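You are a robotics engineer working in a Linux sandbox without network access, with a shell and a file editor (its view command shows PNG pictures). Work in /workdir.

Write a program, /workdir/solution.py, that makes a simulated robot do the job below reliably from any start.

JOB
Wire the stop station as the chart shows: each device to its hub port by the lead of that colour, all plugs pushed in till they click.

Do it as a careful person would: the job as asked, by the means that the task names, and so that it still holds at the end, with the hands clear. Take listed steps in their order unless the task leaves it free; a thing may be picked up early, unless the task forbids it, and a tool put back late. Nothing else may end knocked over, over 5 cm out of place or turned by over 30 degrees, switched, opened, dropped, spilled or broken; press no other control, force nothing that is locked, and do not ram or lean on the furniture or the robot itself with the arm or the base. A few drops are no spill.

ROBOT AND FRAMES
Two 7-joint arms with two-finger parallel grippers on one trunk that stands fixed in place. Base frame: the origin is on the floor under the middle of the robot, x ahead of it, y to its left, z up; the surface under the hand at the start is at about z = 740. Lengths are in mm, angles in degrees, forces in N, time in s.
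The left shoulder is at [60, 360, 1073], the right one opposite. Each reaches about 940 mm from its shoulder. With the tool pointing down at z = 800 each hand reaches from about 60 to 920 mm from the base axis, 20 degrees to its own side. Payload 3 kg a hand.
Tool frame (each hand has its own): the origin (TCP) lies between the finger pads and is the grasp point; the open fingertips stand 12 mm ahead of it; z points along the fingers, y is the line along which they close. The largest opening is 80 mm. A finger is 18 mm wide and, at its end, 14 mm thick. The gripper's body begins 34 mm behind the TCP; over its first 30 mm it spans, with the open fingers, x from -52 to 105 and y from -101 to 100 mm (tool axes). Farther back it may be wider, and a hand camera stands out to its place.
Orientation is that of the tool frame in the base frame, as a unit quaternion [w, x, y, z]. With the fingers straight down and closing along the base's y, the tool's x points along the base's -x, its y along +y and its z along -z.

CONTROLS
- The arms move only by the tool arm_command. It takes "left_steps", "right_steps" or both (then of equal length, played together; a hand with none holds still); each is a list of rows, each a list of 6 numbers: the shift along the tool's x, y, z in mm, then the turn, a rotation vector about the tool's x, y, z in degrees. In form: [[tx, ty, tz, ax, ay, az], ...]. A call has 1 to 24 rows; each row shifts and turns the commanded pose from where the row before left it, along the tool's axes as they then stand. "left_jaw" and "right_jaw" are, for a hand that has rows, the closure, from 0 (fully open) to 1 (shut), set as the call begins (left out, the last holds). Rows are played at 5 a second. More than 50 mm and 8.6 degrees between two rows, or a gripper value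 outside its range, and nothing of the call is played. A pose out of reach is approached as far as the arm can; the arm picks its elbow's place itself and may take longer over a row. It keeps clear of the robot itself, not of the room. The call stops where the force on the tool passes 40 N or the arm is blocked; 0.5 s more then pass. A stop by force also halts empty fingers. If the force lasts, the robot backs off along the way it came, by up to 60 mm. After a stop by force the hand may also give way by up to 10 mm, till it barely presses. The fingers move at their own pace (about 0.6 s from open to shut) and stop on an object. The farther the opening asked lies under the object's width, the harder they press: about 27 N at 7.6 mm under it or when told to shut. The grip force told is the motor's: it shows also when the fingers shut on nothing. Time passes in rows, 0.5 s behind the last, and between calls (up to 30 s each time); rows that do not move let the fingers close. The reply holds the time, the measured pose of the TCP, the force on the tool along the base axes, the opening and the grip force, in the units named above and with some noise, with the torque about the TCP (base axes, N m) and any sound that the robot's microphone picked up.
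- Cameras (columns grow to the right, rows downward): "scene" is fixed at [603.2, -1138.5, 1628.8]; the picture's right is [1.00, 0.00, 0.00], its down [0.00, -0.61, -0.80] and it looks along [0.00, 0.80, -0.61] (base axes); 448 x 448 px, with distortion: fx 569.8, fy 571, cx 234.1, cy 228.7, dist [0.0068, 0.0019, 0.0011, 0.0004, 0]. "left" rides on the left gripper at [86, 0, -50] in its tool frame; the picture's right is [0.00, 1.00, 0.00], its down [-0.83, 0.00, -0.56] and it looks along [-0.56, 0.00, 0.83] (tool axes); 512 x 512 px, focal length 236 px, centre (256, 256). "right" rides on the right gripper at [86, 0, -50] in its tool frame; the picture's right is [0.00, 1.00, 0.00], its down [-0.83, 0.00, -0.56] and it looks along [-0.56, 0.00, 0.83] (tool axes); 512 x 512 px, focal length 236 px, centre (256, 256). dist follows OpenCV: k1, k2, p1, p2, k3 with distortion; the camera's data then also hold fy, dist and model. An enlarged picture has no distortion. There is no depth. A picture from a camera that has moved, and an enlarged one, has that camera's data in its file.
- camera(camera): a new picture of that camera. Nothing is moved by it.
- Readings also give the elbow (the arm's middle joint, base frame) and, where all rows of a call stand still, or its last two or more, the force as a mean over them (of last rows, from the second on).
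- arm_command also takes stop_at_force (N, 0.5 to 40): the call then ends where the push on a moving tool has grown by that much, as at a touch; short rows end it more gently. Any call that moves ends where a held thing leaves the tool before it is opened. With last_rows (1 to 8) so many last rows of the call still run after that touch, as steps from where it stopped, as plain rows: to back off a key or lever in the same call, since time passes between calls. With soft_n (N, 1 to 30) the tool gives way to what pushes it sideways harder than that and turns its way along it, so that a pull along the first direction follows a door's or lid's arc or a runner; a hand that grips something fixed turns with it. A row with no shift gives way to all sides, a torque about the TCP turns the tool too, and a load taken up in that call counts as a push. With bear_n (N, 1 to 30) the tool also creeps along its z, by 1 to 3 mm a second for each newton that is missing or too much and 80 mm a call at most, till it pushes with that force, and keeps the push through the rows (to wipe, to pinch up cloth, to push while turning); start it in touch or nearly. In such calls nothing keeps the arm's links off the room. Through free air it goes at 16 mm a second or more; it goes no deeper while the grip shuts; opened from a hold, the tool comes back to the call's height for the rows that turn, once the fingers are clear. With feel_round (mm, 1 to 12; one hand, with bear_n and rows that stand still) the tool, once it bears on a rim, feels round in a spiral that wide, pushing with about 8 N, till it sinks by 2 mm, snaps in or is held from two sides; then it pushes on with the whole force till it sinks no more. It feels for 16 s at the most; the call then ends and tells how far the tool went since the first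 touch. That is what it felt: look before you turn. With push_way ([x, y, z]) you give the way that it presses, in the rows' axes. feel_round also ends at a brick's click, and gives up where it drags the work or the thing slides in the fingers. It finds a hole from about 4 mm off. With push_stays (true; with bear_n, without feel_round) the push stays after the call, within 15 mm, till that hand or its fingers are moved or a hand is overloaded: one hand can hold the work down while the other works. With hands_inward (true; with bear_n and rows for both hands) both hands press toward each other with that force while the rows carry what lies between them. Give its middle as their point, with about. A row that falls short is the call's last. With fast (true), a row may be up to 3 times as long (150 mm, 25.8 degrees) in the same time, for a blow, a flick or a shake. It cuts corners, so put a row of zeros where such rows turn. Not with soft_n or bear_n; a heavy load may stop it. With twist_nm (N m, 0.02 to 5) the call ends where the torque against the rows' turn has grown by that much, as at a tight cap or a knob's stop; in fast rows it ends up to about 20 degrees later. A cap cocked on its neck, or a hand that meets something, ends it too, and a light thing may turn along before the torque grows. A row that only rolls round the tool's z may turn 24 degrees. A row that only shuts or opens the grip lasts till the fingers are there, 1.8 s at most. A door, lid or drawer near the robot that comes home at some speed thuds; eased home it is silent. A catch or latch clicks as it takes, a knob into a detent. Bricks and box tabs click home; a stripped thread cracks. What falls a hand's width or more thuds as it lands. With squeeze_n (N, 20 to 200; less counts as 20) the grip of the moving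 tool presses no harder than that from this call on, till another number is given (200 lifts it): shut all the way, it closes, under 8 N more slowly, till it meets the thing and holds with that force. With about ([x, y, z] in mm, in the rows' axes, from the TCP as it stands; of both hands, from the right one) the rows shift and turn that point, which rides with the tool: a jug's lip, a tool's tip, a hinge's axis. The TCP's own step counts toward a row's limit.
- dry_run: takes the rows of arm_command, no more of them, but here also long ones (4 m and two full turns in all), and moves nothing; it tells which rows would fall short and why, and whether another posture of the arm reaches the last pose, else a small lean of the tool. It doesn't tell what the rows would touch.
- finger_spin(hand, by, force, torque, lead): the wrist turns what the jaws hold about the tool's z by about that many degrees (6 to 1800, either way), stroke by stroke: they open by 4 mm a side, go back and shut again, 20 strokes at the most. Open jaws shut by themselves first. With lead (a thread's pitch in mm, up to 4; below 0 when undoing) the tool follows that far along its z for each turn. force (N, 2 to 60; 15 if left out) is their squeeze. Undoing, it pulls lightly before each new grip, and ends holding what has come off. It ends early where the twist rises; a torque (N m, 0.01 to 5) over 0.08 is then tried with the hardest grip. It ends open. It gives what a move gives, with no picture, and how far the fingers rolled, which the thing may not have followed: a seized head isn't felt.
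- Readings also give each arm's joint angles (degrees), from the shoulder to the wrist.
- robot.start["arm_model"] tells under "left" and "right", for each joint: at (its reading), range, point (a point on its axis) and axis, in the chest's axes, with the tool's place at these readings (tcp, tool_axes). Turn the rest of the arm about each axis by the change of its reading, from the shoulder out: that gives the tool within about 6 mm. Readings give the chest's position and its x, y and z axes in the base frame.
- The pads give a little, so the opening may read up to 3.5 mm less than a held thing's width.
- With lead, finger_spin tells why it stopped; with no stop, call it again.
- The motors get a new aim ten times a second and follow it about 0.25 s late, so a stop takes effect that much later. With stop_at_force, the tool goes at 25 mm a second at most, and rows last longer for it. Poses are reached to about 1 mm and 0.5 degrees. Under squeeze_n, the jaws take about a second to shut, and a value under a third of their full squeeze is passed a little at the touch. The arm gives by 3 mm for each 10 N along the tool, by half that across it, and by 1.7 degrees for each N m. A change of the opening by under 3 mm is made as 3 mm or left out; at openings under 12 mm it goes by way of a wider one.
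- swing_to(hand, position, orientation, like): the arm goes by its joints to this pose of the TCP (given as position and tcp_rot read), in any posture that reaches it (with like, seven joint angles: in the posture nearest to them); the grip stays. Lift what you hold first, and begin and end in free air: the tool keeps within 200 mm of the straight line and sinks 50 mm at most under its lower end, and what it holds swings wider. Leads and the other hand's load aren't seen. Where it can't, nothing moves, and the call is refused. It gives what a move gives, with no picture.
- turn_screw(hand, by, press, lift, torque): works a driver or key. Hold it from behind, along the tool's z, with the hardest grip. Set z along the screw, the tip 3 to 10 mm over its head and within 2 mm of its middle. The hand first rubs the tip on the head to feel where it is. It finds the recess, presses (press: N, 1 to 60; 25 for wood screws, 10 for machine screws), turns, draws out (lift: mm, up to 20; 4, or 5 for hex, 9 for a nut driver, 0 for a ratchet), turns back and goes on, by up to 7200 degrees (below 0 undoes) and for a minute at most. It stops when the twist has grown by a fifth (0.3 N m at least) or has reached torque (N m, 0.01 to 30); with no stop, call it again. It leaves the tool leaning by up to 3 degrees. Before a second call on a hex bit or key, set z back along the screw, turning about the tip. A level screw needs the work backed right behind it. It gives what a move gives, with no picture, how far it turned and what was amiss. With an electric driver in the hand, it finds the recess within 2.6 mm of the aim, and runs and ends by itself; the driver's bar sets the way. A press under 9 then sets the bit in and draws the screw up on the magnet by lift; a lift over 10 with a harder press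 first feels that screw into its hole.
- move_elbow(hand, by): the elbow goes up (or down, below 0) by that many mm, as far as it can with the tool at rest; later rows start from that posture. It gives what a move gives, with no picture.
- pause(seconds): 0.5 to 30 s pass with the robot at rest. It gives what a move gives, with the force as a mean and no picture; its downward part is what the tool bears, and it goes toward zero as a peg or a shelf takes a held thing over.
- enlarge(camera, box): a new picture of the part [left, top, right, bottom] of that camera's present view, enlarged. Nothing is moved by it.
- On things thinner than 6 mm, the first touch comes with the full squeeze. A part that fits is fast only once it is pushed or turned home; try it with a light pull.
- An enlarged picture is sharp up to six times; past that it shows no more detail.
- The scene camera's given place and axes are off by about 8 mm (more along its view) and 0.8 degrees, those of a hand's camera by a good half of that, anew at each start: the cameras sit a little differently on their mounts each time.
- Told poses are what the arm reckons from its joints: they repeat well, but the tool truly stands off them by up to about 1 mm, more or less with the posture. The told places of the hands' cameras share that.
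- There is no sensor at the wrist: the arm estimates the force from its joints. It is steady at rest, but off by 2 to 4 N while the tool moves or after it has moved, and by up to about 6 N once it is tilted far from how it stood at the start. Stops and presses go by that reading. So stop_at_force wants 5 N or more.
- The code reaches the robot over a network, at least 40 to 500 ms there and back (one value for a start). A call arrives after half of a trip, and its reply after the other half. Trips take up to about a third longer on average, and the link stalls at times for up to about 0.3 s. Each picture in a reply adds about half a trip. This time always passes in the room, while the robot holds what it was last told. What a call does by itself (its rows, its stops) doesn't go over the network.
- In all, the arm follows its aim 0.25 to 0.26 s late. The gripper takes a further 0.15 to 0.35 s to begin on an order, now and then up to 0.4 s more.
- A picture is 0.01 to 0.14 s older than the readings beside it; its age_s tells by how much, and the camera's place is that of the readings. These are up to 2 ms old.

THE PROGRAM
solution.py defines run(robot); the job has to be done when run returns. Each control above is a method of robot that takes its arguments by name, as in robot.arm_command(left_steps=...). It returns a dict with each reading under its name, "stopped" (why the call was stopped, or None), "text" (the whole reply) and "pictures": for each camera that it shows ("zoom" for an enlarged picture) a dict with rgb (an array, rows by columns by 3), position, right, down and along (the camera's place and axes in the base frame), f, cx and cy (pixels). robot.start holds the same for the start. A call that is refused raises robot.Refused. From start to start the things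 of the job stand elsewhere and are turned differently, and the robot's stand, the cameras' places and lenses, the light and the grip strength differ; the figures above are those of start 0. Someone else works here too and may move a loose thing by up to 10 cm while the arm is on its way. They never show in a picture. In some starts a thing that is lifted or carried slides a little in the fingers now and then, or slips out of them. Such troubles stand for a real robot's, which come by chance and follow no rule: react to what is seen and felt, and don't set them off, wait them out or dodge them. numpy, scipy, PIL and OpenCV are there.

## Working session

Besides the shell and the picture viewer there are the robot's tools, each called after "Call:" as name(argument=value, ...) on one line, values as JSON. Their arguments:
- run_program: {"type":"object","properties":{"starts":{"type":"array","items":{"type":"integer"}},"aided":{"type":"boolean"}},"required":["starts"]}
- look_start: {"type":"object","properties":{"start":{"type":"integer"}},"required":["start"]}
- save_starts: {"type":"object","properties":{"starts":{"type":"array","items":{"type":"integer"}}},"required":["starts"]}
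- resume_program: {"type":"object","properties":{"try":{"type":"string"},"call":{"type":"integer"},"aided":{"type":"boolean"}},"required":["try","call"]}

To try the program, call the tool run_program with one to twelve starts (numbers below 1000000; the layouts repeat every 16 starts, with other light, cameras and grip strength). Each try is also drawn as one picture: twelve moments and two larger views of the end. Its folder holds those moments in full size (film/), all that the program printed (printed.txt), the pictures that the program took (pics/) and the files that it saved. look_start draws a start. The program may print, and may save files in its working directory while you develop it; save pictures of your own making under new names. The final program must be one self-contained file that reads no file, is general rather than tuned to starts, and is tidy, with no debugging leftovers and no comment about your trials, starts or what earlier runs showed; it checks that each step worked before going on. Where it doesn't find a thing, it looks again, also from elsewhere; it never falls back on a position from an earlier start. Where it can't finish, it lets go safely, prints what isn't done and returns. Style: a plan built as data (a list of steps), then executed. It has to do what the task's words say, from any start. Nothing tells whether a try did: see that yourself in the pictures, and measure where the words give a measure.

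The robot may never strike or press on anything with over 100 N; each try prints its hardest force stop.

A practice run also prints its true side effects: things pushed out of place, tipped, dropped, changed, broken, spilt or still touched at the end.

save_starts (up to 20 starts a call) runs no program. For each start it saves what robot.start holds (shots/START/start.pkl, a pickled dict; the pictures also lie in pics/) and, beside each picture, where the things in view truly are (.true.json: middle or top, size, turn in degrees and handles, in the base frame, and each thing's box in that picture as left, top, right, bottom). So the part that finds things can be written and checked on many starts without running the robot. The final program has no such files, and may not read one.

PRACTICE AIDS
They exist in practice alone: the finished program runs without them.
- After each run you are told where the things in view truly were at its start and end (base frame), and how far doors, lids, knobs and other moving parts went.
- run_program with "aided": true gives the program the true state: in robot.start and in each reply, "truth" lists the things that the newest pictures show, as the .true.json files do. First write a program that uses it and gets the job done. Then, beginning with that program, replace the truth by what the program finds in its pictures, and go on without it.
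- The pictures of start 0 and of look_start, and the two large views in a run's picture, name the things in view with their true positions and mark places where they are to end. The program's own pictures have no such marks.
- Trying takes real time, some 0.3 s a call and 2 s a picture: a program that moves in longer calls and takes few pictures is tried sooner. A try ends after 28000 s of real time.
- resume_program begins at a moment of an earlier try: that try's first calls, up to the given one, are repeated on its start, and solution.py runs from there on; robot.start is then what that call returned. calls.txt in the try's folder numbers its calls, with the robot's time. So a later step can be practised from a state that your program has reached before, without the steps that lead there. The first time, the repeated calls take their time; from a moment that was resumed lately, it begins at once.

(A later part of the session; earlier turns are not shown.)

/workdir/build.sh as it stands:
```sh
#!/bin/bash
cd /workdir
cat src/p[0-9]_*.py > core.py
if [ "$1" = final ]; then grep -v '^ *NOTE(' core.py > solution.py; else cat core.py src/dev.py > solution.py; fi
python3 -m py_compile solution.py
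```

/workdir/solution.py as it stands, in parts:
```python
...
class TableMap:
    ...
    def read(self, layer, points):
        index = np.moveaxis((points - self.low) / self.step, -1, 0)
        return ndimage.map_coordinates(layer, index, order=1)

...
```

Call:
resume_program(try="052_start324", call=89, aided=true)

```text
start 324: the program ran to its end; ended at 256 s after 62 calls; force stops 0; side effects: none; picture: runs/055_start324/film.png
truly, at the start (base frame, mm): yellow lead middle [501.0, -167.0, 743.0]; yellow plug middle [620.0, -188.0, 747.0], turned -112.0 degrees; yellow plug middle [600.0, -236.0, 747.0], turned -112.0 degrees; green lead middle [566.0, 315.0, 743.0]; green plug middle [650.0, 399.0, 747.0], turned -58.0 degrees; green plug middle [680.0, 358.0, 747.0], turned -58.0 degrees; red lead middle [487.0, -253.0, 743.0]; red plug middle [601.0, -292.0, 747.0], turned -122.0 degrees; red plug middle [574.0, -337.0, 747.0], turned -122.0 degrees; blue lead middle [591.0, -3.0, 743.0]; blue plug middle [711.0, 11.0, 747.0], turned -96.0 degrees; blue plug middle [705.0, -41.0, 747.0], turned -96.0 degrees; white lead middle [516.0, 254.0, 747.0]; white plug middle [625.0, 210.0, 747.0], turned 72.0 degrees; white plug middle [593.0, 172.0, 748.0], turned 37.0 degrees
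truly, at the end (base frame, mm): yellow lead middle [501.0, -167.0, 743.0]; yellow plug middle [620.0, -188.0, 747.0], turned -112.0 degrees; yellow plug middle [600.0, -236.0, 747.0], turned -112.0 degrees; green lead middle [566.0, 315.0, 743.0]; green plug middle [650.0, 399.0, 747.0], turned -58.0 degrees; green plug middle [680.0, 358.0, 747.0], turned -58.0 degrees; red lead middle [487.0, -253.0, 743.0]; red plug middle [601.0, -292.0, 747.0], turned -122.0 degrees; red plug middle [574.0, -337.0, 747.0], turned -122.0 degrees; blue lead middle [631.0, -88.0, 782.0]; blue plug middle [727.0, -205.0, 785.0], turned 89.0 degrees; blue plug middle [726.0, 35.0, 784.0], turned -90.0 degrees; white lead middle [515.0, 255.0, 747.0]; white plug middle [625.0, 214.0, 748.0], turned 73.0 degrees; white plug middle [593.0, 173.0, 748.0], turned 35.0 degrees
shut None [715.0, 35.3, 793.5] [-0.2, -0.7, 0.1] [[727.0, -205.0, 785.0], [727.0, 35.0, 785.0]]
pull None [715.0, 35.3, 793.5] [2.8, -1.2, 0.1] [[727.0, -205.0, 785.0], [726.0, 35.0, 785.0]]
pull None [715.0, 35.4, 793.4] [6.8, -3.1, 0.2] [[727.0, -205.0, 785.0], [726.0, 35.0, 785.0]]
pull None [714.8, 35.3, 793.4] [8.8, -2.2, 0.1] [[727.0, -205.0, 785.0], [726.0, 35.0, 785.0]]
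pull None [713.8, 35.5, 793.5] [9.4, -2.3, 0.2] [[727.0, -205.0, 785.0], [725.0, 35.0, 785.0]]
pull None [712.9, 35.6, 793.2] [9.5, -2.5, 0.2] [[727.0, -205.0, 785.0], [724.0, 35.0, 785.0]]
out None [690.8, 34.0, 858.0] [0.6, -0.4, -1.2] [[727.0, -205.0, 785.0], [724.0, 35.0, 785.0]]
pressed None [485.3, 240.5, 999.8] [-1.6, -0.8, -0.8] [[726.0, -205.0, 785.0], [727.0, 35.0, 785.0]]
shut None [714.3, 35.0, 793.0] [-0.7, 0.7, -0.1] [[726.0, -205.0, 785.0], [727.0, 35.0, 785.0]]
pull None [714.3, 35.0, 793.0] [3.0, -0.8, -0.1] [[726.0, -205.0, 785.0], [727.0, 35.0, 785.0]]
pull None [714.3, 35.0, 793.0] [5.1, 0.6, 0.2] [[726.0, -205.0, 785.0], [727.0, 35.0, 785.0]]
pull None [714.2, 35.0, 792.9] [8.5, -1.3, 0.2] [[726.0, -205.0, 785.0], [726.0, 35.0, 785.0]]
pull None [713.0, 35.1, 793.0] [9.2, -2.1, -0.8] [[726.0, -205.0, 785.0], [725.0, 35.0, 785.0]]
pull None [713.0, 35.1, 793.1] [9.2, -2.1, -0.8] [[726.0, -205.0, 785.0], [725.0, 35.0, 785.0]]
pull None [711.4, 35.2, 793.1] [9.0, -2.8, -0.8] [[726.0, -205.0, 785.0], [724.0, 35.0, 785.0]]
pull None [710.7, 35.2, 792.9] [9.2, -2.4, -0.6] [[726.0, -205.0, 785.0], [723.0, 35.0, 785.0]]
pull None [707.3, 35.0, 792.9] [3.0, 0.0, 0.1] [[726.0, -205.0, 785.0], [720.0, 35.0, 785.0]]
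out None [694.1, 34.6, 858.0] [0.6, -0.4, -1.7] [[726.0, -205.0, 785.0], [720.0, 34.0, 783.0]]
pressed None [484.1, 239.1, 1001.0] [-0.1, -0.3, -1.0] [[727.0, -205.0, 785.0], [726.0, 35.0, 784.0]]
2 2
```

```bash
cd /workdir && cat runs/055_start324/trace.txt | cut -c1-260 | sed -n 12,90p; grep -n "heard\|snap" runs/055_start324/trace.txt | head
```

```text
12 t 177.4 l [712.8, 35.6, 793.2] F [0.6, -0.7, 0.2] w 26.0   
13 t 178.4 l [690.8, 34.0, 858.0] F [0.6, -0.4, -1.2] w 26.0   
14 t 179.2 r [484.8, -385.0, 1000.8] F [-1.2, 3.1, -1.7] w 80.1   
15 t 179.9 l [694.0, 35.0, 859.7] F [-0.1, -0.4, -0.7] w 26.0   
16 t 181.3 l [714.4, 34.9, 809.7] F [-0.8, 1.0, -0.5] w 26.0   
17 t 183.5 l [714.2, 34.8, 792.9] F [-0.9, -1.0, -1.4] w 26.0   
18 t 184.7 l [714.2, 34.7, 792.8] F [-0.8, -1.4, -1.4] w 13.9  held [ 9.8  0.4 -7.8] tilt 90  
19 t 187.6 l [717.0, 34.6, 792.8] F [-1.2, 0.3, -1.2] w 13.9  held [10.   0.4 -7.7] tilt 90 stopped in row 11 (left hand): the force on the tool changed by as much as was asked; the commanded pose now lies on the row's line, as far along as t 
  # [-0.5 -0.4 -0.2]
20 t 188.6 l [717.0, 34.6, 792.9] F [0.0, -1.2, -1.1] w 26.0   
21 t 189.9 l [693.1, 35.5, 858.3] F [0.4, -0.9, -1.0] w 26.0   
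22 t 192.4 l [485.0, 240.9, 999.5] F [0.2, -0.2, -0.1] w 26.0   
23 t 195.6 r [693.2, -205.8, 859.5] F [-0.7, 1.1, 0.0] w 26.4   
24 t 197.8 r [714.9, -205.5, 810.2] F [-0.9, 1.1, -0.6] w 26.4   
25 t 199.9 r [714.8, -204.5, 792.9] F [-1.4, 1.4, 0.7] w 26.4   
26 t 201.1 r [714.9, -205.0, 792.8] F [-1.8, 0.1, 1.1] w 13.6  held [12.1 -0.  -7.8] tilt 90  
27 t 203.5 r [715.1, -204.7, 792.9] F [-1.3, 1.4, 1.2] w 13.9  held [11.9 -0.3 -7.8] tilt 90 stopped in row 9 (right hand): the force on the tool changed by as much as was asked; the commanded pose now lies on the row's line, as far along as t 
  # [-2.4  0.3 -0.1]
28 t 204.5 r [715.2, -203.7, 792.9] F [0.1, 1.1, -0.5] w 25.7   
29 t 205.9 r [691.3, -204.6, 858.5] F [0.0, 0.0, -1.3] w 25.7   
30 t 208.3 r [485.7, -385.2, 999.0] F [0.4, 2.1, -0.6] w 25.7   
31 t 210.7 l [693.7, 35.1, 858.5] F [-0.1, 0.4, -0.4] w 26.0   
32 t 212.1 l [715.2, 35.4, 810.6] F [-0.7, -0.1, -0.7] w 26.0   
33 t 214.3 l [714.5, 35.0, 793.0] F [0.2, -0.2, -0.8] w 26.0   
34 t 215.5 l [714.3, 35.0, 793.0] F [-0.7, 0.7, -0.1] w 13.9  held [12.7 -0.  -8. ] tilt 90  
35 t 216.3 l [714.3, 35.0, 793.0] F [3.0, -0.8, -0.1] w 13.9  held [12.7 -0.  -8. ] tilt 90  
36 t 217.1 l [714.3, 35.0, 793.0] F [5.1, 0.6, 0.2] w 13.9  held [12.7 -0.  -8. ] tilt 90  
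37 t 217.9 l [714.2, 35.0, 792.9] F [8.5, -1.3, 0.2] w 13.9  held [11.8 -0.  -7.9] tilt 90  
38 t 218.7 l [713.0, 35.1, 793.0] F [9.2, -2.1, -0.8] w 13.9  held [12.  -0.1 -8.1] tilt 90  
39 t 219.5 l [713.0, 35.1, 793.1] F [9.2, -2.1, -0.8] w 13.9  held [12.  -0.1 -8.1] tilt 90  
40 t 220.3 l [711.4, 35.2, 793.1] F [9.0, -2.8, -0.8] w 13.9  held [12.6 -0.2 -8.1] tilt 90  
41 t 221.1 l [710.7, 35.2, 792.9] F [9.2, -2.4, -0.6] w 13.9  held [12.3 -0.2 -7.9] tilt 90  
42 t 221.8 l [707.3, 35.0, 792.9] F [3.0, 0.0, 0.1] w 13.9  held [12.7 -0.  -7.9] tilt 90  
43 t 223.0 l [706.3, 35.0, 793.1] F [-0.2, -1.8, 0.0] w 26.0   
44 t 223.8 l [706.4, 35.1, 793.0] F [-0.3, -1.8, -0.1] w 26.0   
45 t 224.8 l [694.1, 34.6, 858.0] F [0.6, -0.4, -1.7] w 26.0   
46 t 225.6 r [484.7, -384.9, 1000.2] F [-1.2, 0.5, 0.1] w 25.7   
47 t 226.4 l [693.7, 34.6, 859.5] F [0.4, 0.0, -1.0] w 26.0   
48 t 227.8 l [714.3, 35.4, 810.0] F [-0.2, -1.1, -0.3] w 26.0   
49 t 230.0 l [714.1, 34.6, 792.8] F [0.7, -0.3, -0.1] w 26.0   
50 t 231.2 l [714.1, 34.8, 792.9] F [0.6, -0.1, -0.2] w 13.6  held [ 5.9  0.2 -9.9] tilt 94  
51 t 234.8 l [720.9, 34.4, 793.2] F [-1.1, 0.3, 0.0] w 13.6  held [  5.2  -0.4 -10.2] tilt 94 stopped in row 15 (left hand): the force on the tool changed by as much as was asked; the commanded pose now lies on the row's line, as far along as t 
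  # [ 3.4 -0.6  0.2]
52 t 236.0 l [720.7, 34.4, 793.1] F [-1.0, 0.3, -0.1] w 25.7   
53 t 237.4 l [697.7, 35.0, 858.1] F [0.8, -0.9, -0.9] w 25.7   
54 t 239.8 l [483.9, 239.0, 1000.8] F [0.0, 0.3, -1.1] w 25.7   
55 t 243.0 r [693.2, -205.5, 858.6] F [-0.3, 0.7, -0.1] w 25.7   
56 t 244.4 r [714.8, -205.1, 809.5] F [-0.7, 0.6, 2.4] w 25.7   
57 t 246.6 r [715.1, -205.2, 793.9] F [0.6, 2.7, 1.7] w 25.7   
58 t 248.5 r [715.0, -205.2, 793.8] F [0.3, 2.9, 1.7] w 13.9  held [11.   0.1 -8.8] tilt 91  
59 t 251.0 r [715.2, -205.1, 793.7] F [-1.8, 2.3, 1.9] w 13.6  held [11.8  0.1 -8.6] tilt 91 stopped in row 9 (right hand): the force on the tool changed by as much as was asked; the commanded pose now lies on the row's line, as far along as t 
  # [-2.3 -0.1  0.7]
60 t 252.2 r [715.3, -204.0, 793.4] F [0.2, 1.2, 1.5] w 25.7   
61 t 253.6 r [691.8, -204.8, 859.1] F [0.6, 1.6, -1.9] w 25.7   
62 t 256.0 r [485.6, -385.1, 1000.5] F [0.4, 1.0, 0.3] w 25.7   
```

```bash
cd /workdir && ./build.sh final && wc -l solution.py && awk 'length>120{print FILENAME": "FNR}' solution.py; grep -n "NOTE\|truth\|open(\|pickle\|print(" solution.py; python3 - <<'E'
import ast,re,collections
s=open('/workdir/solution.py').read()
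t=ast.parse(s)
names=set()
for n in ast.walk(t):
    if isinstance(n,(ast.FunctionDef,ast.ClassDef)): names.add(n.name)
for n in t.body:
    if isinstance(n,ast.Assign):
        for x in ast.walk(n.targets[0]):
            if isinstance(x,ast.Name): names.add(x.id)
    if isinstance(n,(ast.Import,ast.ImportFrom)):
        for a in n.names: names.add(a.asname or a.name)
for n in sorted(names):
    if len(re.findall(r'\b'+n+r'\b',s))<2: print('unused',n)
# unused locals
for f in ast.walk(t):
    if isinstance(f,ast.FunctionDef):
        st=collections.Counter(); ld=collections.Counter()
        for x in ast.walk(f):
            if isinstance(x,ast.Name): (st if isinstance(x.ctx,ast.Store) else ld)[x.id]+=1
        for a in f.args.args: st[a.arg]+=1
        for k in st:
            if not ld[k] and k not in('_','self'): print('unused local',f.name,k)
E
python3 -m pyflakes solution.py 2>&1 | head; cat src/p1*.py src/p2*.py
```

```text
1475 solution.py
1448:        print(f"Trouble: {trouble}.")
1473:        print(f"Not done: {stage.goal}.", *(f"The {wire.colour} lead is not in." for wire in job.open_wires()))
1475:        print("All leads are plugged in as the chart shows.")
unused run
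python3.13: No module named pyflakes


# ---------------------------------------------------------------- the rail

def find_rail(views):
    """Middles of the ten labels, roughly: the best match of their pattern."""
    step = 2.0
    ys = np.arange(900, -900, -step)
    zs = np.arange(18, -19, -step)
    offsets = np.arange(280, -360, -step)
    pattern = np.zeros((len(zs), len(offsets)), np.float32)
    for offset, (width, height) in zip(SOCKET_OFFSETS, LABEL_SIZES):
        pattern[np.ix_(np.abs(zs) < height / 2, np.abs(offsets - offset) < width / 2)] = 1
    pattern = cv2.GaussianBlur(pattern, (0, 0), 1.5)
    pattern -= pattern.mean()
    best = (0.0, None)
    for x in np.arange(600, 950, 4.0):
        grid = upright_grid(x, ys, zs + TABLE + SOCKET_HEIGHT + LABEL_RISE.mean())
        match = 0
        for view in views:
            strip, shown = view.sample(grid)
            white = strip.min(-1)
            if shown.mean() > 0.1:
                white = np.where(shown, white - white[shown].mean(), 0).astype(np.float32)
                match = match + cv2.matchTemplate(white, pattern, cv2.TM_CCOEFF_NORMED)[0]
        if np.max(match) > best[0]:
            best = (np.max(match), (x, ys[np.argmax(match)] - offsets[0]))
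    if best[0] < 0.3 * len(views):
        raise Trouble("the rail is not seen")
    x, y = best[1]
    return np.stack([np.full(len(LABEL_RISE), x), y + SOCKET_OFFSETS, TABLE + SOCKET_HEIGHT + LABEL_RISE], -1)


def label_pixel(view, middle, size, slack):
    """The pixel at the middle of a white label, if all of it is seen."""
    step = 0.25
    ys = middle[1] - np.arange(-size[0] / 2 - slack - 3, size[0] / 2 + slack + 3, step)
    zs = middle[2] - np.arange(-size[1] / 2 - slack - 3, size[1] / 2 + slack + 3, step)
    patch, shown = view.sample(upright_grid(middle[0], ys, zs))
    if shown.mean() < 0.8:
        return None
    white = patch.min(-1)
    core = np.ix_(np.abs(zs - middle[2]) < size[1] / 2, np.abs(ys - middle[1]) < size[0] / 2)
    paper, ground = np.percentile(white[core], 88), np.percentile(white, 35)
    _, parts = cv2.connectedComponents((white > 0.58 * paper + 0.42 * ground).astype(np.uint8))
    counts = np.bincount(parts[core].ravel(), minlength=2)[1:]
    if not counts.any():
        return None
    hull = cv2.convexHull(np.argwhere(parts == 1 + counts.argmax())[:, ::-1].astype(np.int32))
    left, top, width, height = cv2.boundingRect(hull)
    moments = cv2.moments(hull)
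    whole = (np.abs(np.array([width, height]) * step - size) < 1.5 + 0.04 * size).all()
    if not whole or moments["m00"] < 0.95 * (width - 1) * (height - 1):
        return None
    if not shown[max(top - 4, 0):top + height + 4, max(left - 4, 0):left + width + 4].all():
        return None
    return view.project([middle[0], ys[0] - step * moments["m10"] / moments["m00"],
                         zs[0] - step * moments["m01"] / moments["m00"]])


def pad_pixels(views, pads):
    """The pixels at the middles of a hand's black pads, which stay while all behind them changes."""
    brightest = np.max([view.rgb.max(-1) for view in views], axis=0)
    parts, _ = ndimage.label(ndimage.binary_opening(brightest < 0.55 * np.median(brightest), iterations=2))
    numbers = [np.bincount(parts[v - 20:v + 20, u - 20:u + 20].ravel())[1:]
               for u, v in views[-1].project(pads).astype(int)]
    if not all(map(len, numbers)):
        raise Trouble("the fingers are not seen")
    return np.array([np.argwhere(parts == counts.argmax() + 1).mean(0)[::-1] for counts in numbers])


def calibrate(views, labels, pads):
    """Fits the labels' places and both cameras' mounts to all views, and to the pads in each hand's last one."""
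    def unpack(values):
        x, slope, z = values[12:15]
        ys = values[15:]
        places = np.stack([x + slope * (ys - ys.mean()) / 300, ys, z + LABEL_RISE], -1)
        mounts = dict(zip(HANDS, values[:12].reshape(2, 6)))
        for view in views:
            view.correct(mounts[view.hand])
        return mounts, places

    def errors(values, sightings):
        _, places = unpack(values)
        out = [values[:12] / np.tile([5, 5, 5, 0.8, 0.8, 0.8], 2), (values[13:15] - [0, height]) / [2, 0.3],
               (np.diff(values[15:]) - np.diff(SOCKET_OFFSETS)) / 2]
        out += [(own[hand][-1].project(pads[hand]) - pads_seen[hand]).ravel() / 0.5 for hand in HANDS]
        for view, indices, pixels in sightings:
            blur = view.focal * (0.0012 + 0.15 / np.linalg.norm(places[indices] - view.place, axis=1))
            out.append(((view.project(places[indices]) - pixels) / blur[:, None]).ravel())
        return np.concatenate(out)

    own = {hand: [view for view in views if view.hand == hand] for hand in HANDS}
    pads_seen = {hand: pad_pixels(own[hand], pads[hand]) for hand in HANDS}
    height = TABLE + SOCKET_HEIGHT
    values = np.concatenate([np.zeros(12), [labels[0, 0], 0, height], labels[:, 1]])
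    sightings = []
    for slack in (10, 7, 4):
        values = optimize.least_squares(errors, values, args=(sightings,), loss="cauchy", f_scale=slack / 3).x
        _, labels = unpack(values)
        found = [{i: pixel for i, label in enumerate(zip(labels, LABEL_SIZES))
                  if (pixel := label_pixel(view, *label, slack)) is not None} for view in views]
        sightings = [(view, list(pixels), np.array(list(pixels.values())))
                     for view, pixels in zip(views, found) if pixels]
    NOTE("", [(s[0].hand[0], len(s[1])) for s in sightings])
    if min(sum(len(s[1]) for s in sightings if s[0].hand == hand) for hand in HANDS) < 6:
        raise Trouble("too few labels are seen")
    return unpack(optimize.least_squares(errors, values, args=(sightings,), loss="cauchy").x)


def find_edge(views, face):
    """The x of the table's front edge, or of the nearest part of the table that is seen."""
    xs = np.arange(face - 480, face - 200, 2.0)
    edges = []
    for view in views:
        grid = np.stack(np.meshgrid(xs, view.place[1] + np.arange(-250, 251, 5.0), indexing="ij"), -1)
        rgb, shown = view.sample(at_height(grid, TABLE))
        seen = shown.all(1)
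        profile = np.log(np.median(rgb[seen], axis=1) + 5)
        change = np.linalg.norm(ndimage.gaussian_filter1d(profile, 1.5, axis=0, order=1), axis=1)
        edges.append(xs[seen][change.argmax() if change.max() > 0.012 else 0])
    return max(edges)


# ---------------------------------------------------------------- the chart

@dataclass
class Wire:
    """A row of the chart, with the numbers of its sockets along the rail."""
    colour: str
    device: int
    port: int
    seats: dict = field(default_factory=dict, compare=False)        # by hand: the pose in which its plug clicked
    tugs: int = field(default=0, compare=False)                     # the arms' count when it was last pushed home

    def socket(self, hand):
        return (min if hand == "left" else max)(self.device, self.port)

    def hand_at(self, socket):
        return "left" if socket == self.socket("left") else "right"


def hue_of(colour):
    red, green, blue = np.moveaxis(np.asarray(colour), -1, 0)
    return np.degrees(np.arctan2(np.sqrt(3) * (green - blue), 2 * red - green - blue))


def find_bars(view, face):
    """The left and right ends of the chart's coloured bars, on an upright plane behind the rail."""
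    grid = upright_grid(face + 220, np.arange(520, -520, -0.7), TABLE + np.arange(330, 0, -0.7))
    rgb, shown = view.sample(grid)
    ratio = cv2.GaussianBlur((rgb + 2) / (np.median(view.rgb, axis=(0, 1)) + 2), (0, 0), 1.0)
    vividness, hue = shown * (ratio.max(-1) > 0.4) * np.ptp(ratio, axis=-1) / ratio.max(-1), hue_of(ratio)
    candidates = {colour: [] for colour in TINTS}
    for colour, level in product(TINTS, (0.45, 0.33, 0.22)):
        parts, _ = ndimage.label((vividness > level) & (np.abs(wrap(hue - hue_of(TINTS[colour]))) < 25))
        for number in np.flatnonzero(np.bincount(parts.ravel())[1:] > 400) + 1:
            points = grid[parts == number]
            middle = points.mean(0)
            _, spread, (way, *_) = np.linalg.svd(points - middle, full_matrices=False)
            if spread[0] > 7 * spread[1] and abs(way[1]) > 0.8:
                ends = middle + np.outer(np.percentile((points - middle) @ way, [0.5, 99.5]), way)
                candidates[colour].append(ends[np.argsort(-ends[:, 1])])
    bars = min(product(*candidates.values()), key=lambda bars: np.ptp(bars, axis=0).sum(), default=None)
    if bars is None or np.ptp(bars, axis=0)[:, 1].max() > 70:
        raise Trouble("the chart is not seen")
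    return dict(zip(TINTS, bars))


def chart_box(view, bars):
    """The part of a picture that shows the chart's rows."""
    left, right = view.project(np.mean(list(bars.values()), axis=0))
    return view.box_around(0.72 * left + 0.28 * right, 1.4 * np.linalg.norm(right - left))


def label_writing(view, near, size, lines):
    """What the label whose border is found about there says, set in one line."""
    step, rim = 0.25, 4
    across, down = (np.arange(half, -half, -step) for half in size / 2 + 5)
    patch = view.sample(upright_grid(near[0], near[1] + across, near[2] + down))[0].mean(-1)
    width, height = (size / step).astype(int) - 2 * rim
    border = np.pad(np.pad(np.zeros((height, width), np.float32), rim, constant_values=1), rim, constant_values=-1)
    blank = np.log(ndimage.grey_closing(patch, 11) + 20)
    left, top = np.add(cv2.minMaxLoc(cv2.matchTemplate(blank, border, cv2.TM_CCOEFF))[3], 2 * rim)
    paper = patch[top - 1:top + height + 1, left - 1:left + width + 1]
    dark, light = np.percentile(paper, [4, 80])
    ink = np.clip((light - paper) / max(light - dark, 1), 0, 1)
    third = len(ink) // 3
    words = []
    for line in np.split(ink, [third + ink[third:-third].sum(1).argmin()] if lines == 2 else []):
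        rows, columns = np.nonzero(line[1:-1, 4:-4] > 0.5)
        if len(rows) < 100:
            raise Trouble("a label cannot be read")
        word = line[rows.min() + 1:rows.max() + 2, columns.min() + 4:columns.max() + 5]
        words += [cv2.resize(word, (32 * word.shape[1] // len(word), 32)), np.zeros((32, 13))]
    return np.hstack(words[:-1]).astype(np.float32)


def same_writing(cells, texts, among, widths, heights):
    """For each cell with light writing, the number of the label that says the same."""
    def likeness(cell, text):
        cell = cv2.GaussianBlur(cell, (0, 0), 1.2)
        patterns = (np.pad(cv2.resize(text, None, fx=width * cell.shape[1] / text.shape[1],
                                      fy=height * len(cell) / len(text), interpolation=cv2.INTER_AREA), 2)
                    for width, height in product(np.linspace(*widths, 13), np.linspace(*heights, 5)))
        return max(cv2.matchTemplate(cell, pattern, cv2.TM_CCOEFF_NORMED).max() for pattern in patterns)

    numbers = np.flatnonzero(among)
    scores = np.array([[likeness(cell, texts[number]) for number in numbers] for cell in cells])
    rows, columns = optimize.linear_sum_assignment(-scores)
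    NOTE((100 * scores[rows, columns]).round(), (100 * np.sort(scores)[:, -2]).round())
    if (scores[rows, columns] < np.maximum(scores.max(1) - 0.03, 0.5)).any():
        raise Trouble("the chart cannot be read")
    return numbers[columns].tolist()


def read_rows(view, bars, texts):
    """The wires that the chart asks for; the row without a coloured bar is the white one."""
    coloured = sorted(bars, key=lambda colour: -bars[colour][:, 2].mean())
    pixels = view.project(np.concatenate([bars[colour] for colour in coloured]))
    grey = view.rgb.mean(-1)

    def cells(mapping, box):
        spots = np.stack(np.meshgrid(np.arange(*box[:2], 0.003), np.arange(*box[2:], 0.012)), -1)
        return [cv2.remap(grey, cv2.perspectiveTransform(spots + [0, row], mapping).astype(np.float32), None,
                          cv2.INTER_LINEAR) for row in range(len(COLOURS))]

    layouts = []
    for white in range(len(COLOURS)):
        ends = np.array([[end, row] for row in range(len(COLOURS)) if row != white for end in (0, 1)], float)
        mapping, _ = cv2.findHomography(ends, pixels)
        misfit = np.abs(cv2.perspectiveTransform(ends[None], mapping) - pixels).max()
        layouts.append((max(map(np.median, cells(mapping, DIGIT_BOX))) + 10 * misfit, white, mapping))
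    _, white, mapping = min(layouts)
    NOTE([(round(float(a)), b) for a, b, c in layouts])
    devices = same_writing([-cell for cell in cells(mapping, NAME_BOX)], texts, ~IS_PORT, (0.76, 0.94), (0.35, 0.6))
    ports = same_writing(cells(mapping, DIGIT_BOX), texts, IS_PORT, (0.35, 0.6), (0.6, 0.76))
    return [Wire(*row) for row in zip(coloured[:white] + ["white"] + coloured[white:], devices, ports)]
```

```bash
cd /workdir && cat src/p3*.py src/p4*.py
```

```text
# ---------------------------------------------------------------- leads on the table

@dataclass
class Plug:
    """A plug on the table: its middle, and the way its nose points."""
    place: np.ndarray
    yaw: float
    score: float = 1.0
    cord: np.ndarray = None     # points CORD_STEP apart, from the plug's tail on

    def points(self):
        return self.place + turned(np.array(list(product(range(-25, 31, 5), (-4, 4)))), self.yaw)


@dataclass
class Lead:
    """What is seen of a loose lead."""
    plugs: list
    buried: int                 # how many points of its cord lie under another loose lead

    def points(self):
        return np.concatenate([np.zeros((0, 2))] + [part for p in self.plugs for part in (p.points(), p.cord)])

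    def clearness(self):
        return sum(2 + plug.score + len(plug.cord) / 100 for plug in self.plugs)


def colour_shares(ratio):
    """How much of each pixel each lead colour fills, from its ratio to the table."""
    chroma = ratio - ratio.mean(-1, keepdims=True)
    hue = hue_of(ratio)
    shares = {}
    for colour, tint in TINTS.items():
        pure = np.array(tint) - np.mean(tint)
        alike = np.clip((24 - np.abs(wrap(hue - hue_of(tint)))) / 8, 0, 1)
        shares[colour] = np.clip(chroma @ pure / (pure @ pure), 0, 1) * alike
    grey = np.clip((0.36 - np.ptp(ratio, axis=-1) / ratio.max(-1)) / 0.1, 0, 1)
    bright = np.clip((ratio.min(-1) - 1.08) / 0.6, 0, 1)
    warm = np.clip((ratio[..., 0] / ratio[..., 2] - 1.05) / 0.08, 0, 1) * np.clip((ratio.min(-1) - 0.7) / 0.4, 0, 1)
    shares["white"] = np.minimum(bright + 0.5 * warm, 1) * grey
    return shares


def plug_pattern(cells, camera):
    """Where a plug shows its colour and where its black nose in the table's map.

    The cells and the camera are given from the plug's middle: along, across, up.
    """
    rays = at_height(cells, CORD_RADIUS - PLUG_RADIUS) - camera
    colour = np.zeros(cells.shape[:-1], np.float32)
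    black = np.zeros_like(colour)
    for height in np.linspace(-PLUG_RADIUS, PLUG_RADIUS, 21):
        probe = camera + rays * (height - camera[2]) / rays[..., 2:]
        along = probe[..., 0]
        solid = np.hypot(probe[..., 1], height) < np.interp(along, *PLUG_PROFILE)
        colour[solid] = (along < BODY_FRONT)[solid]
        black[solid] = (along > NUT_FRONT)[solid]
    return [cv2.GaussianBlur(layer, (0, 0), 0.8).ravel() for layer in (colour, black)]


def shows_plug(view, socket, colour):
    """Whether a plug of this colour is seen standing in a socket."""
    def sample(xs, ys, z):
        return view.sample(at_height(np.stack(np.meshgrid(socket[0] + xs, socket[1] + ys), -1), z))

    plug, shown = sample(np.arange(-34, -11.0), np.arange(-3, 4.0), socket[2] + 3)
    table, seen = sample(np.arange(-260, -60.0, 4), np.arange(-200, 200.0, 4), TABLE)
    return shown.all() and colour_shares((plug + 2) / (np.median(table[seen], axis=0) + 2))[colour].mean() > 0.3


class TableMap:
    """The table from above in one view: the share of each lead colour in each cell."""

    def __init__(self, view, station, low, high, step):
        self.low, self.step, self.camera = np.array(low, float), step, view.place
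        self.grid = np.stack(np.meshgrid(*(np.arange(a, b, step) for a, b in zip(low, high)),
                                         indexing="ij"), -1)
        cells = at_height(self.grid, TABLE + CORD_RADIUS)
        rgb, shown = view.sample(cells)
        shown &= ~station.hides(view.place, cells) & view.clear_of_fingers(cells)
        if not shown.any():
            raise Trouble("the table is not in view")
        usual = np.median(rgb[shown], axis=0)
        bare = shown & (np.ptp(rgb / usual, axis=-1) < 0.35)
        small = cv2.resize(np.where(bare[..., None], rgb, usual), None, fx=step / 3, fy=step / 3,
                           interpolation=cv2.INTER_AREA)
        ground = cv2.resize(cv2.medianBlur(small.astype(np.uint8), 27), rgb.shape[1::-1])
        ratio = np.where(shown[..., None], (rgb + 2) / (ground + 2.0), 1).astype(np.float32)
        ratio = cv2.GaussianBlur(ratio, (0, 0), 0.6 / step)
        self.on_table = (self.grid[..., 0] > station.edge) & (np.abs(self.grid[..., 1]) < TABLE_HALF)
        self.shares = colour_shares(ratio)
        self.black = np.clip((0.7 - ratio.max(-1)) / 0.4, 0, 1)

    def read(self, layer, points):
        index = np.moveaxis((points - self.low) / self.step, -1, 0)
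        return ndimage.map_coordinates(layer, index, order=1)

    def covered(self, colour):
        """Points that lead-sized stretches of this colour cover."""
        parts, _ = ndimage.label((self.shares[colour] > 0.3) & self.on_table, np.ones((3, 3)))
        areas = np.bincount(parts.ravel()) * self.step ** 2
        return self.grid[(parts > 0) & (areas[parts] > 70)]

    def fit_plug(self, colour, place):
        """The best match of a plug near a place."""
        cells = np.stack(np.meshgrid(np.arange(-36, 45, 1.5), np.arange(-18, 18.1, 1.5), indexing="ij"), -1)
        along, across = cells.reshape(-1, 2).T

        def score(poses, wanted):
            poses = np.atleast_2d(poses)
            ahead = heading(poses[:, 2]).T[:, None]
            points = poses[:, None, :2] + along[:, None] * ahead + across[:, None] * ahead[..., ::-1] * [-1, 1]
            return (0.8 * correlation(self.read(self.shares[colour], points), wanted[0])
                    + 0.2 * correlation(self.read(self.black, points), wanted[1]))

        poses = np.array([[*(place + shift * heading(yaw) + aside * heading(yaw + 90)), yaw]
                          for yaw in range(0, 360, 12) for shift in (-3, 3, 9, 15) for aside in (-3, 0, 3)])
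        pose = poses[score(poses, plug_pattern(cells, np.array([0, 0, 1000.0]))).argmax()]
        camera = at_height(turned(self.camera[:2] - pose[:2], -pose[2]), self.camera[2] - TABLE - PLUG_RADIUS)
        wanted = plug_pattern(cells, camera)
        best = optimize.minimize(lambda p: -score(p, wanted)[0], pose, method="Nelder-Mead", options=dict(
            initial_simplex=pose + np.vstack([np.zeros(3), np.diag([3, 3, 6])]), xatol=0.1, fatol=1e-3))
        return Plug(best.x[:2], wrap(best.x[2]), -best.fun)

    def plugs(self, colour):
        """The plugs of one colour, the clearest first, each with its cord."""
        size = 2 * round(4.5 / self.step) + 1
        thick = cv2.erode((self.shares[colour] * self.on_table).astype(np.float32),
                          cv2.getStructuringElement(cv2.MORPH_ELLIPSE, (size, size)))
        thick = cv2.GaussianBlur(thick, (0, 0), 2.5 / self.step)
        found = []
        for _ in range(6):
            if thick.max() < 0.3:
                break
            place = self.grid[np.unravel_index(thick.argmax(), thick.shape)]
            plug = self.fit_plug(colour, place)
            offset = self.grid - plug.place
            thick[(np.abs(offset @ heading(plug.yaw) + 5) < 22) & (np.abs(offset @ heading(plug.yaw + 90)) < 10)] = 0
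            thick[np.linalg.norm(self.grid - place, axis=-1) < 8] = 0
            if plug.score > PLUG_MATCH and all(np.linalg.norm(plug.place - p.place) > 11 for p in found):
                plug.cord = self.follow_cord(colour, plug)
                found.append(plug)
        return sorted(found, key=lambda plug: -plug.score)[:2]

    def follow_cord(self, colour, plug):
        """The smoothest track along the cord from a plug to past its middle, or as far as it is seen."""
        turns = np.arange(-21, 22, 3.5)
        tracks, ways = np.array([[plug.place - PLUG_HALF * heading(plug.yaw)]]), np.array([plug.yaw + 180])
        scores, gaps = np.zeros(1), np.zeros(1)
        best_score, best = 0.0, tracks[0]
        while len(tracks) and tracks.shape[1] * CORD_STEP < 0.58 * CORD_LENGTH:
            parents, turn = np.repeat(np.arange(len(ways)), len(turns)), np.tile(turns, len(ways))
            ways = ways[parents] + turn
            points = tracks[parents, -1] + CORD_STEP * heading(ways).T
            share = self.read(self.shares[colour], points)
            scores = scores[parents] + np.minimum(share / 0.45, 1) + 0.05 * share - 0.5 * (turn / 16) ** 2
            gaps = np.where(share > 0.2, 0, gaps[parents] + 1)
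            order = np.flatnonzero(gaps < 6)
            order = order[np.argsort(-scores[order])]
            states = np.round(np.column_stack([points / 1.5, ways / 3.5])[order])
            keep = order[np.sort(np.unique(states, axis=0, return_index=True)[1])[:150]]
            tracks = np.concatenate([tracks[parents[keep]], points[keep, None]], axis=1)
            ways, scores, gaps = ways[keep], scores[keep], gaps[keep]
            if len(keep) and scores[0] > best_score + 0.3:
                best_score, best = scores[0], tracks[0]
        return best

    def lead(self, colour, loose):
        plugs = self.plugs(colour)
        cords = np.concatenate([plug.cord for plug in plugs] + [np.zeros((0, 2))])
        fine = np.concatenate([cords, (cords[1:] + cords[:-1]) / 2])
        tops = np.max([self.read(self.shares[c], fine) for c in loose], axis=0)
        return Lead(plugs, int((tops > self.read(self.shares[colour], fine) + 0.2).sum()))


def covered_points(maps, colour):
    """Where a colour covers the table, each part as the nearest cameras see it."""
    cameras, parts = np.array([m.camera[1] for m in maps]), []
    for index, points in enumerate(m.covered(colour) for m in maps):
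        aside = np.abs(points[:, 1:] - cameras)
        parts.append(points[aside[:, index] < aside.min(1) + 50])
    return np.concatenate(parts)


# ---------------------------------------------------------------- poses and room

@dataclass
class Pose:
    place: np.ndarray
    axes: np.ndarray

    def moved(self, *shift):
        return Pose(self.place + np.array(shift, float), self.axes)

    def at_height(self, z):
        return Pose(at_height(self.place[:2], z), self.axes)

    def lean(self):
        """The shortest turn, as a vector in degrees, that brings fingers from straight down to these."""
        x, y, z = self.axes[:, 2]
        return np.array([y, -x, 0]) * np.degrees(np.arccos(np.clip(-z, -1, 1))) / max(np.hypot(x, y), 1e-9)

    def yaw(self):
        return bearing(Rotation.from_rotvec(-self.lean(), degrees=True).apply(-self.axes[:, 0]))

    def of(self, points):
        return self.place + points @ self.axes.T


def hand_pose(place, yaw=0.0, pitch=0.0, roll=0.0):
    """Fingers down and camera behind, then turned, rolled and leant back."""
    turn = Rotation.from_euler("ZXY", [yaw, roll, -pitch], degrees=True).as_matrix()
    return Pose(np.array(place, float), turn * [-1, 1, -1])


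def hold_of(place, tilt=0.0, yaw=0.0):
    """A plug's pose in the tool's frame, from where it sits ahead, left and up, and how its nose is raised."""
    level = hand_pose(place, 0, PITCH).axes.T
    return Pose(level @ place, level @ Rotation.from_euler("ZY", [yaw, -tilt], degrees=True).as_matrix())


USUAL_HOLD = hold_of(PLUG_IN_HAND)


def plug_pose(xy, z, yaw=0.0, roll=0.0, hold=USUAL_HOLD):
    """The pose of a hand whose plug lies level and has its middle there."""
    axes = Rotation.from_euler("ZX", [yaw, roll], degrees=True).as_matrix() @ hold.axes.T
    return Pose(at_height(xy, z) - axes @ hold.place, axes)


def catch_pose(hand, place, nose=DOWN, back=0.0):
    """The pose of a hand that takes a plug which hangs there, slanted with it as far as there is room."""
    yaw = SIDE[hand] * CATCH_YAW
    outward, aside = turned(nose[:2], -yaw)
    slants = np.clip(np.degrees([np.arctan2(-outward, -nose[2]), np.arcsin(aside)]), *CATCH_SLANTS)
    axes = Rotation.from_euler("ZYZ", [yaw, 90 + slants[0], slants[1]], degrees=True).as_matrix() @ USUAL_HOLD.axes.T
    return Pose(place - axes @ USUAL_HOLD.place + at_height(back * heading(yaw), 0), axes)


class PlugFit:
    """Matches a plug's edges to a picture. A fit is its shift, its tilt and its yaw from an expected pose."""

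    def __init__(self, view, frame):
        self.view, self.frame, self.image = view, frame, cv2.GaussianBlur(np.sqrt(view.rgb), (0, 0), 1.3)

    def in_space(self, fits):
        noses = Rotation.from_euler("ZY", fits[..., [4, 3]] * [1, -1], degrees=True).apply([1, 0, 0])
        return self.frame.of(fits[..., :3]), noses @ self.frame.axes.T

    def steps(self, fits, edges, image, width):
        """For each fit, by how much an image differs from just inside to just outside these edges."""
        along, radius, angle, lean = edge_points(edges).T[..., None]
        middles, noses = (part[:, None] for part in self.in_space(np.atleast_2d(fits)))
        aside = np.cross(noses, self.view.place - middles)
        aside /= np.linalg.norm(aside, axis=-1, keepdims=True)
        outward = np.cos(angle) * np.cross(aside, noses) + np.sin(angle) * aside
        edge, across = middles + along * noses + radius * outward, width * (outward + lean * noses)
        return self.view.sample(edge - across, image)[0] - self.view.sample(edge + across, image)[0]

    def match(self, fits, edges, width):
        contrast = np.linalg.norm(self.steps(fits, edges, self.image, width), axis=-1)
        return (contrast / (contrast + 0.5)).mean(1)

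    def search(self, score, spans, widths):
        """The best fit within these spans: of many tries, ever fewer are refined, with ever narrower edges."""
        sight = (self.frame.place - self.view.place) @ self.frame.axes
        aside = np.cross(sight, [1, 0, 0])
        ways = np.array([sight, aside, np.cross(aside, sight)])
        ways /= np.linalg.norm(ways, axis=1, keepdims=True)
        strides = np.diag([4.5, 0.8, 1.4, 4.5, 3.5]) @ block_diag(ways, np.eye(2))
        fits, chance = (2 * qmc.Sobol(5, scramble=False).random_base2(15) - 1) * spans, np.random.default_rng(0)
        scores = np.concatenate([score(part, widths[0]) for part in np.split(fits, 16)])
        for width, kept in zip(widths, (150, 40, 10, 3)):
            fits = fits[np.argsort(-scores)[:kept]]
            for _ in range(3):
                shifts = chance.normal(0, width, (kept, 1600 // kept, 5)) @ strides
                tries = np.concatenate([fits[:, None], fits[:, None] + shifts], axis=1)
                rated = score(tries.reshape(-1, 5), width).reshape(kept, -1)
                fits, scores = tries[np.arange(kept), rated.argmax(1)], rated.max(1)
        return fits[scores.argmax()]


def oddness(fits, usual):
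    """Grows slowly as fits lie farther from the expected pose than is usual."""
    return np.log1p((fits / usual) ** 2).sum(-1)


@cache
def edge_points(edges):
    points = []
    for first, last, radius, start, end, lean in edges:
        count = round(np.hypot(last - first, np.radians(end - start) * radius) / 1.5) + 1
        points += [(along, radius, side * angle, lean) for side in (1, -1) for along, angle
                   in zip(np.linspace(first, last, count), np.radians(np.linspace(start, end, count)))]
    return np.array(points)


def find_hold(view, pose, droop):
    """How the plug sits in the hand, its nose lower by `droop` than it looks; None where it is not found."""
    fitter = PlugFit(view, Pose(pose.of(USUAL_HOLD.place), pose.axes @ USUAL_HOLD.axes))

    def score(fits, width):
        return (0.65 * fitter.match(fits, HELD_EDGES, width) + 0.35 * fitter.match(fits, RIM_EDGES, width)
                - 0.012 * oddness(fits, (3, 1, 2, 5, 2)))

    fit = fitter.search(score, (12, 1, 10, 50, 0), (0.5, 0.3, 0.2, 0.2))
    match = fitter.match(fit, HELD_EDGES, 0.2)[0]
    NOTE("", "HOLD", fit + [*PLUG_IN_HAND, 0, 0], 100 * match)
    return hold_of(PLUG_IN_HAND + fit[:3], fit[3] - droop, fit[4]) if match > HELD_MATCH else None


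def find_hanging(view, colour, edge, near, nose):
    """The middle and the nose's way of the plug that hangs about there; None where it is not found."""
    rays = view.rays(np.moveaxis(np.indices(view.rgb.shape[:2])[::-1], 0, -1))
    on_table = rays @ [view.place[2] - TABLE, 0, edge + 3 - view.place[0]] > 0
    ratio = cv2.GaussianBlur((view.rgb + 2) / (np.median(view.rgb[on_table], axis=0) + 2), (0, 0), 1.5)
    if colour == "white":
        share = (0.09 - np.abs(ratio[..., 0] / ratio[..., 2] - WHITE_WARMTH)) / 0.04 * (ratio.min(-1) > 0.5)
    else:
        share = colour_shares(ratio)[colour] / 0.25
    share = cv2.GaussianBlur(np.clip(share, 0, 1).astype(np.float32), (0, 0), 3)
    if colour == "white":
        share[~on_table] = np.nan       # the floor has the same hue, so that only edges tell before it
    fitter = PlugFit(view, Pose(near, Rotation.align_vectors([nose], [[1, 0, 0]])[0].as_matrix()))

    def score(fits, width):
        coloured = np.nan_to_num(fitter.steps(fits, BODY_EDGES, share, 3 * width), nan=0.45).mean(1)
        _, shown = view.sample(fitter.frame.of(np.atleast_2d(fits)[None, :, :3]))
        return (fitter.match(fits, HANGING_EDGES, width) + 0.4 * coloured - 0.2 * ~shown[0]
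                - 0.02 * oddness(fits, (15, 25, 25, 12, 12)))

    fit = fitter.search(score, (45, 60, 60, 40, 40), (1.5, 0.8, 0.4, 0.25))
    NOTE("", "FIT", fitter.in_space(fit), 100 * score(fit, 0.25)[0], 100 * fitter.match(fit, HANGING_EDGES, 0.25)[0])
    return fitter.in_space(fit) if score(fit, 0.25)[0] > HANGING_MATCH else None


@dataclass
class Station:
    sockets: np.ndarray
    edge: float                                     # x of the table's front edge
    wired: list = field(default_factory=list)

    @property
    def face(self):
        return self.sockets[:, 0].mean()

    @property
    def middle(self):
        return self.sockets[[0, -1], 1].mean()

    def hanging_place(self, height=CATCH_HEIGHT):
        return np.array([self.face - CATCH_BACK, 0, height])

    def beside(self, y, margin):
        return (y < self.sockets[0, 1] + margin) & (y > self.sockets[-1, 1] - margin)

    def hides(self, camera, cells):
        share = (self.face - camera[0]) / np.maximum(cells[..., 0] - camera[0], 1e-6)
        hit = camera + share[..., None] * (cells - camera)
        return (share < 1) & (hit[..., 2] > TABLE + 18) & self.beside(hit[..., 1], 70)

    def depth_under(self, points, wire):
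        """How deep points lie under the bow of a lead that is plugged in; below 0 in front of it."""
        ends = self.sockets[[wire.device, wire.port], 1]
        half = np.ptp(ends) / 2
        aside = np.maximum(np.abs(points[..., 1] - ends.mean()) - 25, 0) / half
        bow = 70 + (np.sqrt(max((CORD_LENGTH / 2) ** 2 - half ** 2, 900)) - 25) * (1 - aside ** 1.5)
        return np.where(aside < 1, points[..., 0] - self.face + bow, -1000)

    def room_for(self, pose):
        """How far a low hand stays from the rail, the plugs in it and the raised parts of their cords."""
        balls, radii = pose.of(HAND_BALLS[:, :3]), HAND_BALLS[:, 3]
        room = np.where(self.beside(balls[:, 1], 100), self.face - balls[:, 0] - radii, 1000).min()
        for wire, (back, sag, radius) in product(self.wired, STANDING_OUT):
            points = self.sockets[[wire.device, wire.port]] - [back, 0, sag]
            room = min(room, (np.linalg.norm(balls - points[:, None], axis=-1) - radii).min() - radius)
        return room


# ---------------------------------------------------------------- choosing a way

@dataclass
class Way:
    """How a hand takes a lead from the table: by a plug, by the cord behind it, or by any part that shows."""
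    cost: float
    hand: str
    grip: Pose
    opening: float
    widths: tuple
    plug: Plug = None
    tail: float = 0.0           # the length of cord to that plug; below 0 where the plug lies behind the hand


def cheapest(ways):
    return min(filter(None, ways), key=lambda way: way.cost, default=None)


def shortfall(value, enough):
    return np.maximum(0, enough - value)


class Planner:
    """Finds how a hand can get hold of one loose lead."""

    def __init__(self, arms, station, lead, own, clutter):
        self.arms, self.station, self.lead, self.own, self.others = arms, station, lead, own, point_tree(clutter)

    def finger_room(self, grip, opening):
        """How far fingers that straddle this lead stay from the rest of it and from other leads."""
        place, yaw = grip.place[:2], grip.yaw()
        feet = place + turned(np.array(list(product((-4, 4), np.linspace(-1, 1, 7) * (opening / 2 + 8)))), yaw)
        rooms = [self.others.query(feet)[0]]
        for points, band, radius in ((self.lead.points(), opening / 2 - 3, 4), (self.own, opening / 2 + 6, 0)):
            beside = points[np.abs((points - place) @ heading(yaw + 90)) > band]
            rooms.append(point_tree(beside).query(feet)[0] - radius)
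        return np.min(rooms) - 6

    def rated(self, way):
        """The way with the cost of its hazards added, if the hand can get there at all."""
        station, hand, grip = self.station, way.hand, way.grip
        reach = min(self.arms.spare_reach(hand, pose) for pose in (grip, grip.moved(0, 0, 80)))
        if reach < 3 or grip.place[0] < station.edge + 5:
            return None
        room, fingers = station.room_for(grip), self.finger_room(grip, way.opening)
        depth = max([0] + [station.depth_under(grip.place, wire) for wire in station.wired])
        way.cost += (0.3 * shortfall(fingers, 8) + 0.03 * shortfall(reach, 50) + 0.1 * shortfall(room, 20)
                     + 0.02 * depth + 0.005 * abs(self.arms.wrist_turn(hand, grip)[1]))
        return way if room > 5 and fingers > (0 if way.plug else -3.5) else None

    def by_plug(self, plug, hand):
        for twist in (0, 7, -7, 14, -14):
            grip = plug_pose(plug.place, TABLE + PLUG_RADIUS, plug.yaw + twist)
            cost = 0.1 * abs(twist) + 6 * shortfall(plug.score, 0.8)
            yield self.rated(Way(cost, hand, grip, PLUG_OPENING, ON_PLUG, plug))

    def by_cord(self, plug, hand):
        for index, side in product(range(6, len(plug.cord) - 2, 2), (1, -1)):
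            tail, yaw = index * CORD_STEP, bearing(side * (plug.cord[index - 2] - plug.cord[index + 2]))
            if tail <= LONGEST_TAIL:
                grip = hand_pose(at_height(plug.cord[index], CORD_GRIP), yaw)
                yield self.rated(Way(3.2 + (tail / 110) ** 2, hand, grip, CORD_OPENING, ON_CORD, plug, side * tail))

    def by_any_part(self):
        """Pinches of one strand, or of all that lie side by side, wherever the lead's colour shows."""
        for point, width in product(self.own[::12], (6, 30)):
            offsets = self.own - point
            distances = np.linalg.norm(offsets, axis=1)
            if (distances < 40).sum() < 100:    # too little for a cord
                continue
            near = offsets[distances < 10]
            yaw = bearing(np.linalg.svd(near - near.mean(0))[2][0])
            along, across = turned(offsets, -yaw).T
            span = across[(np.abs(along) < 10) & (np.abs(across) < width)]
            place = at_height(point + heading(yaw + 90) * (span.min() + span.max()) / 2, CORD_GRIP)
            for hand, turn in product(HANDS, (0, 180)):
                grip = hand_pose(place, yaw + turn)
                yield self.rated(Way(7.5, hand, grip, np.ptp(span) + 12, ON_ANYTHING, tail=UNKNOWN_TAIL))

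    def ways(self):
        ways = [way for plug, hand in product(self.lead.plugs, HANDS)
                for way in (*self.by_plug(plug, hand), *self.by_cord(plug, hand)) if way]
        hemmed_in = all(way.cost > 6 for way in ways)
        return ways + [way for way in self.by_any_part() if way] if hemmed_in else ways

    def share_under(self, wire):
        """How much of this lead lies under that wire's bow, once it is in."""
        return np.clip(self.station.depth_under(self.own, wire) / 30, 0, 1).sum() / max(len(self.own), 1)
```

```bash
cd /workdir && rm -rf old/src_056 && cp -r src old/src_056 && cp solution.py old/solution_056.py && md5sum solution.py
```

```text
b01b933bc079410c824a1903a0fbc9a6  solution.py
```

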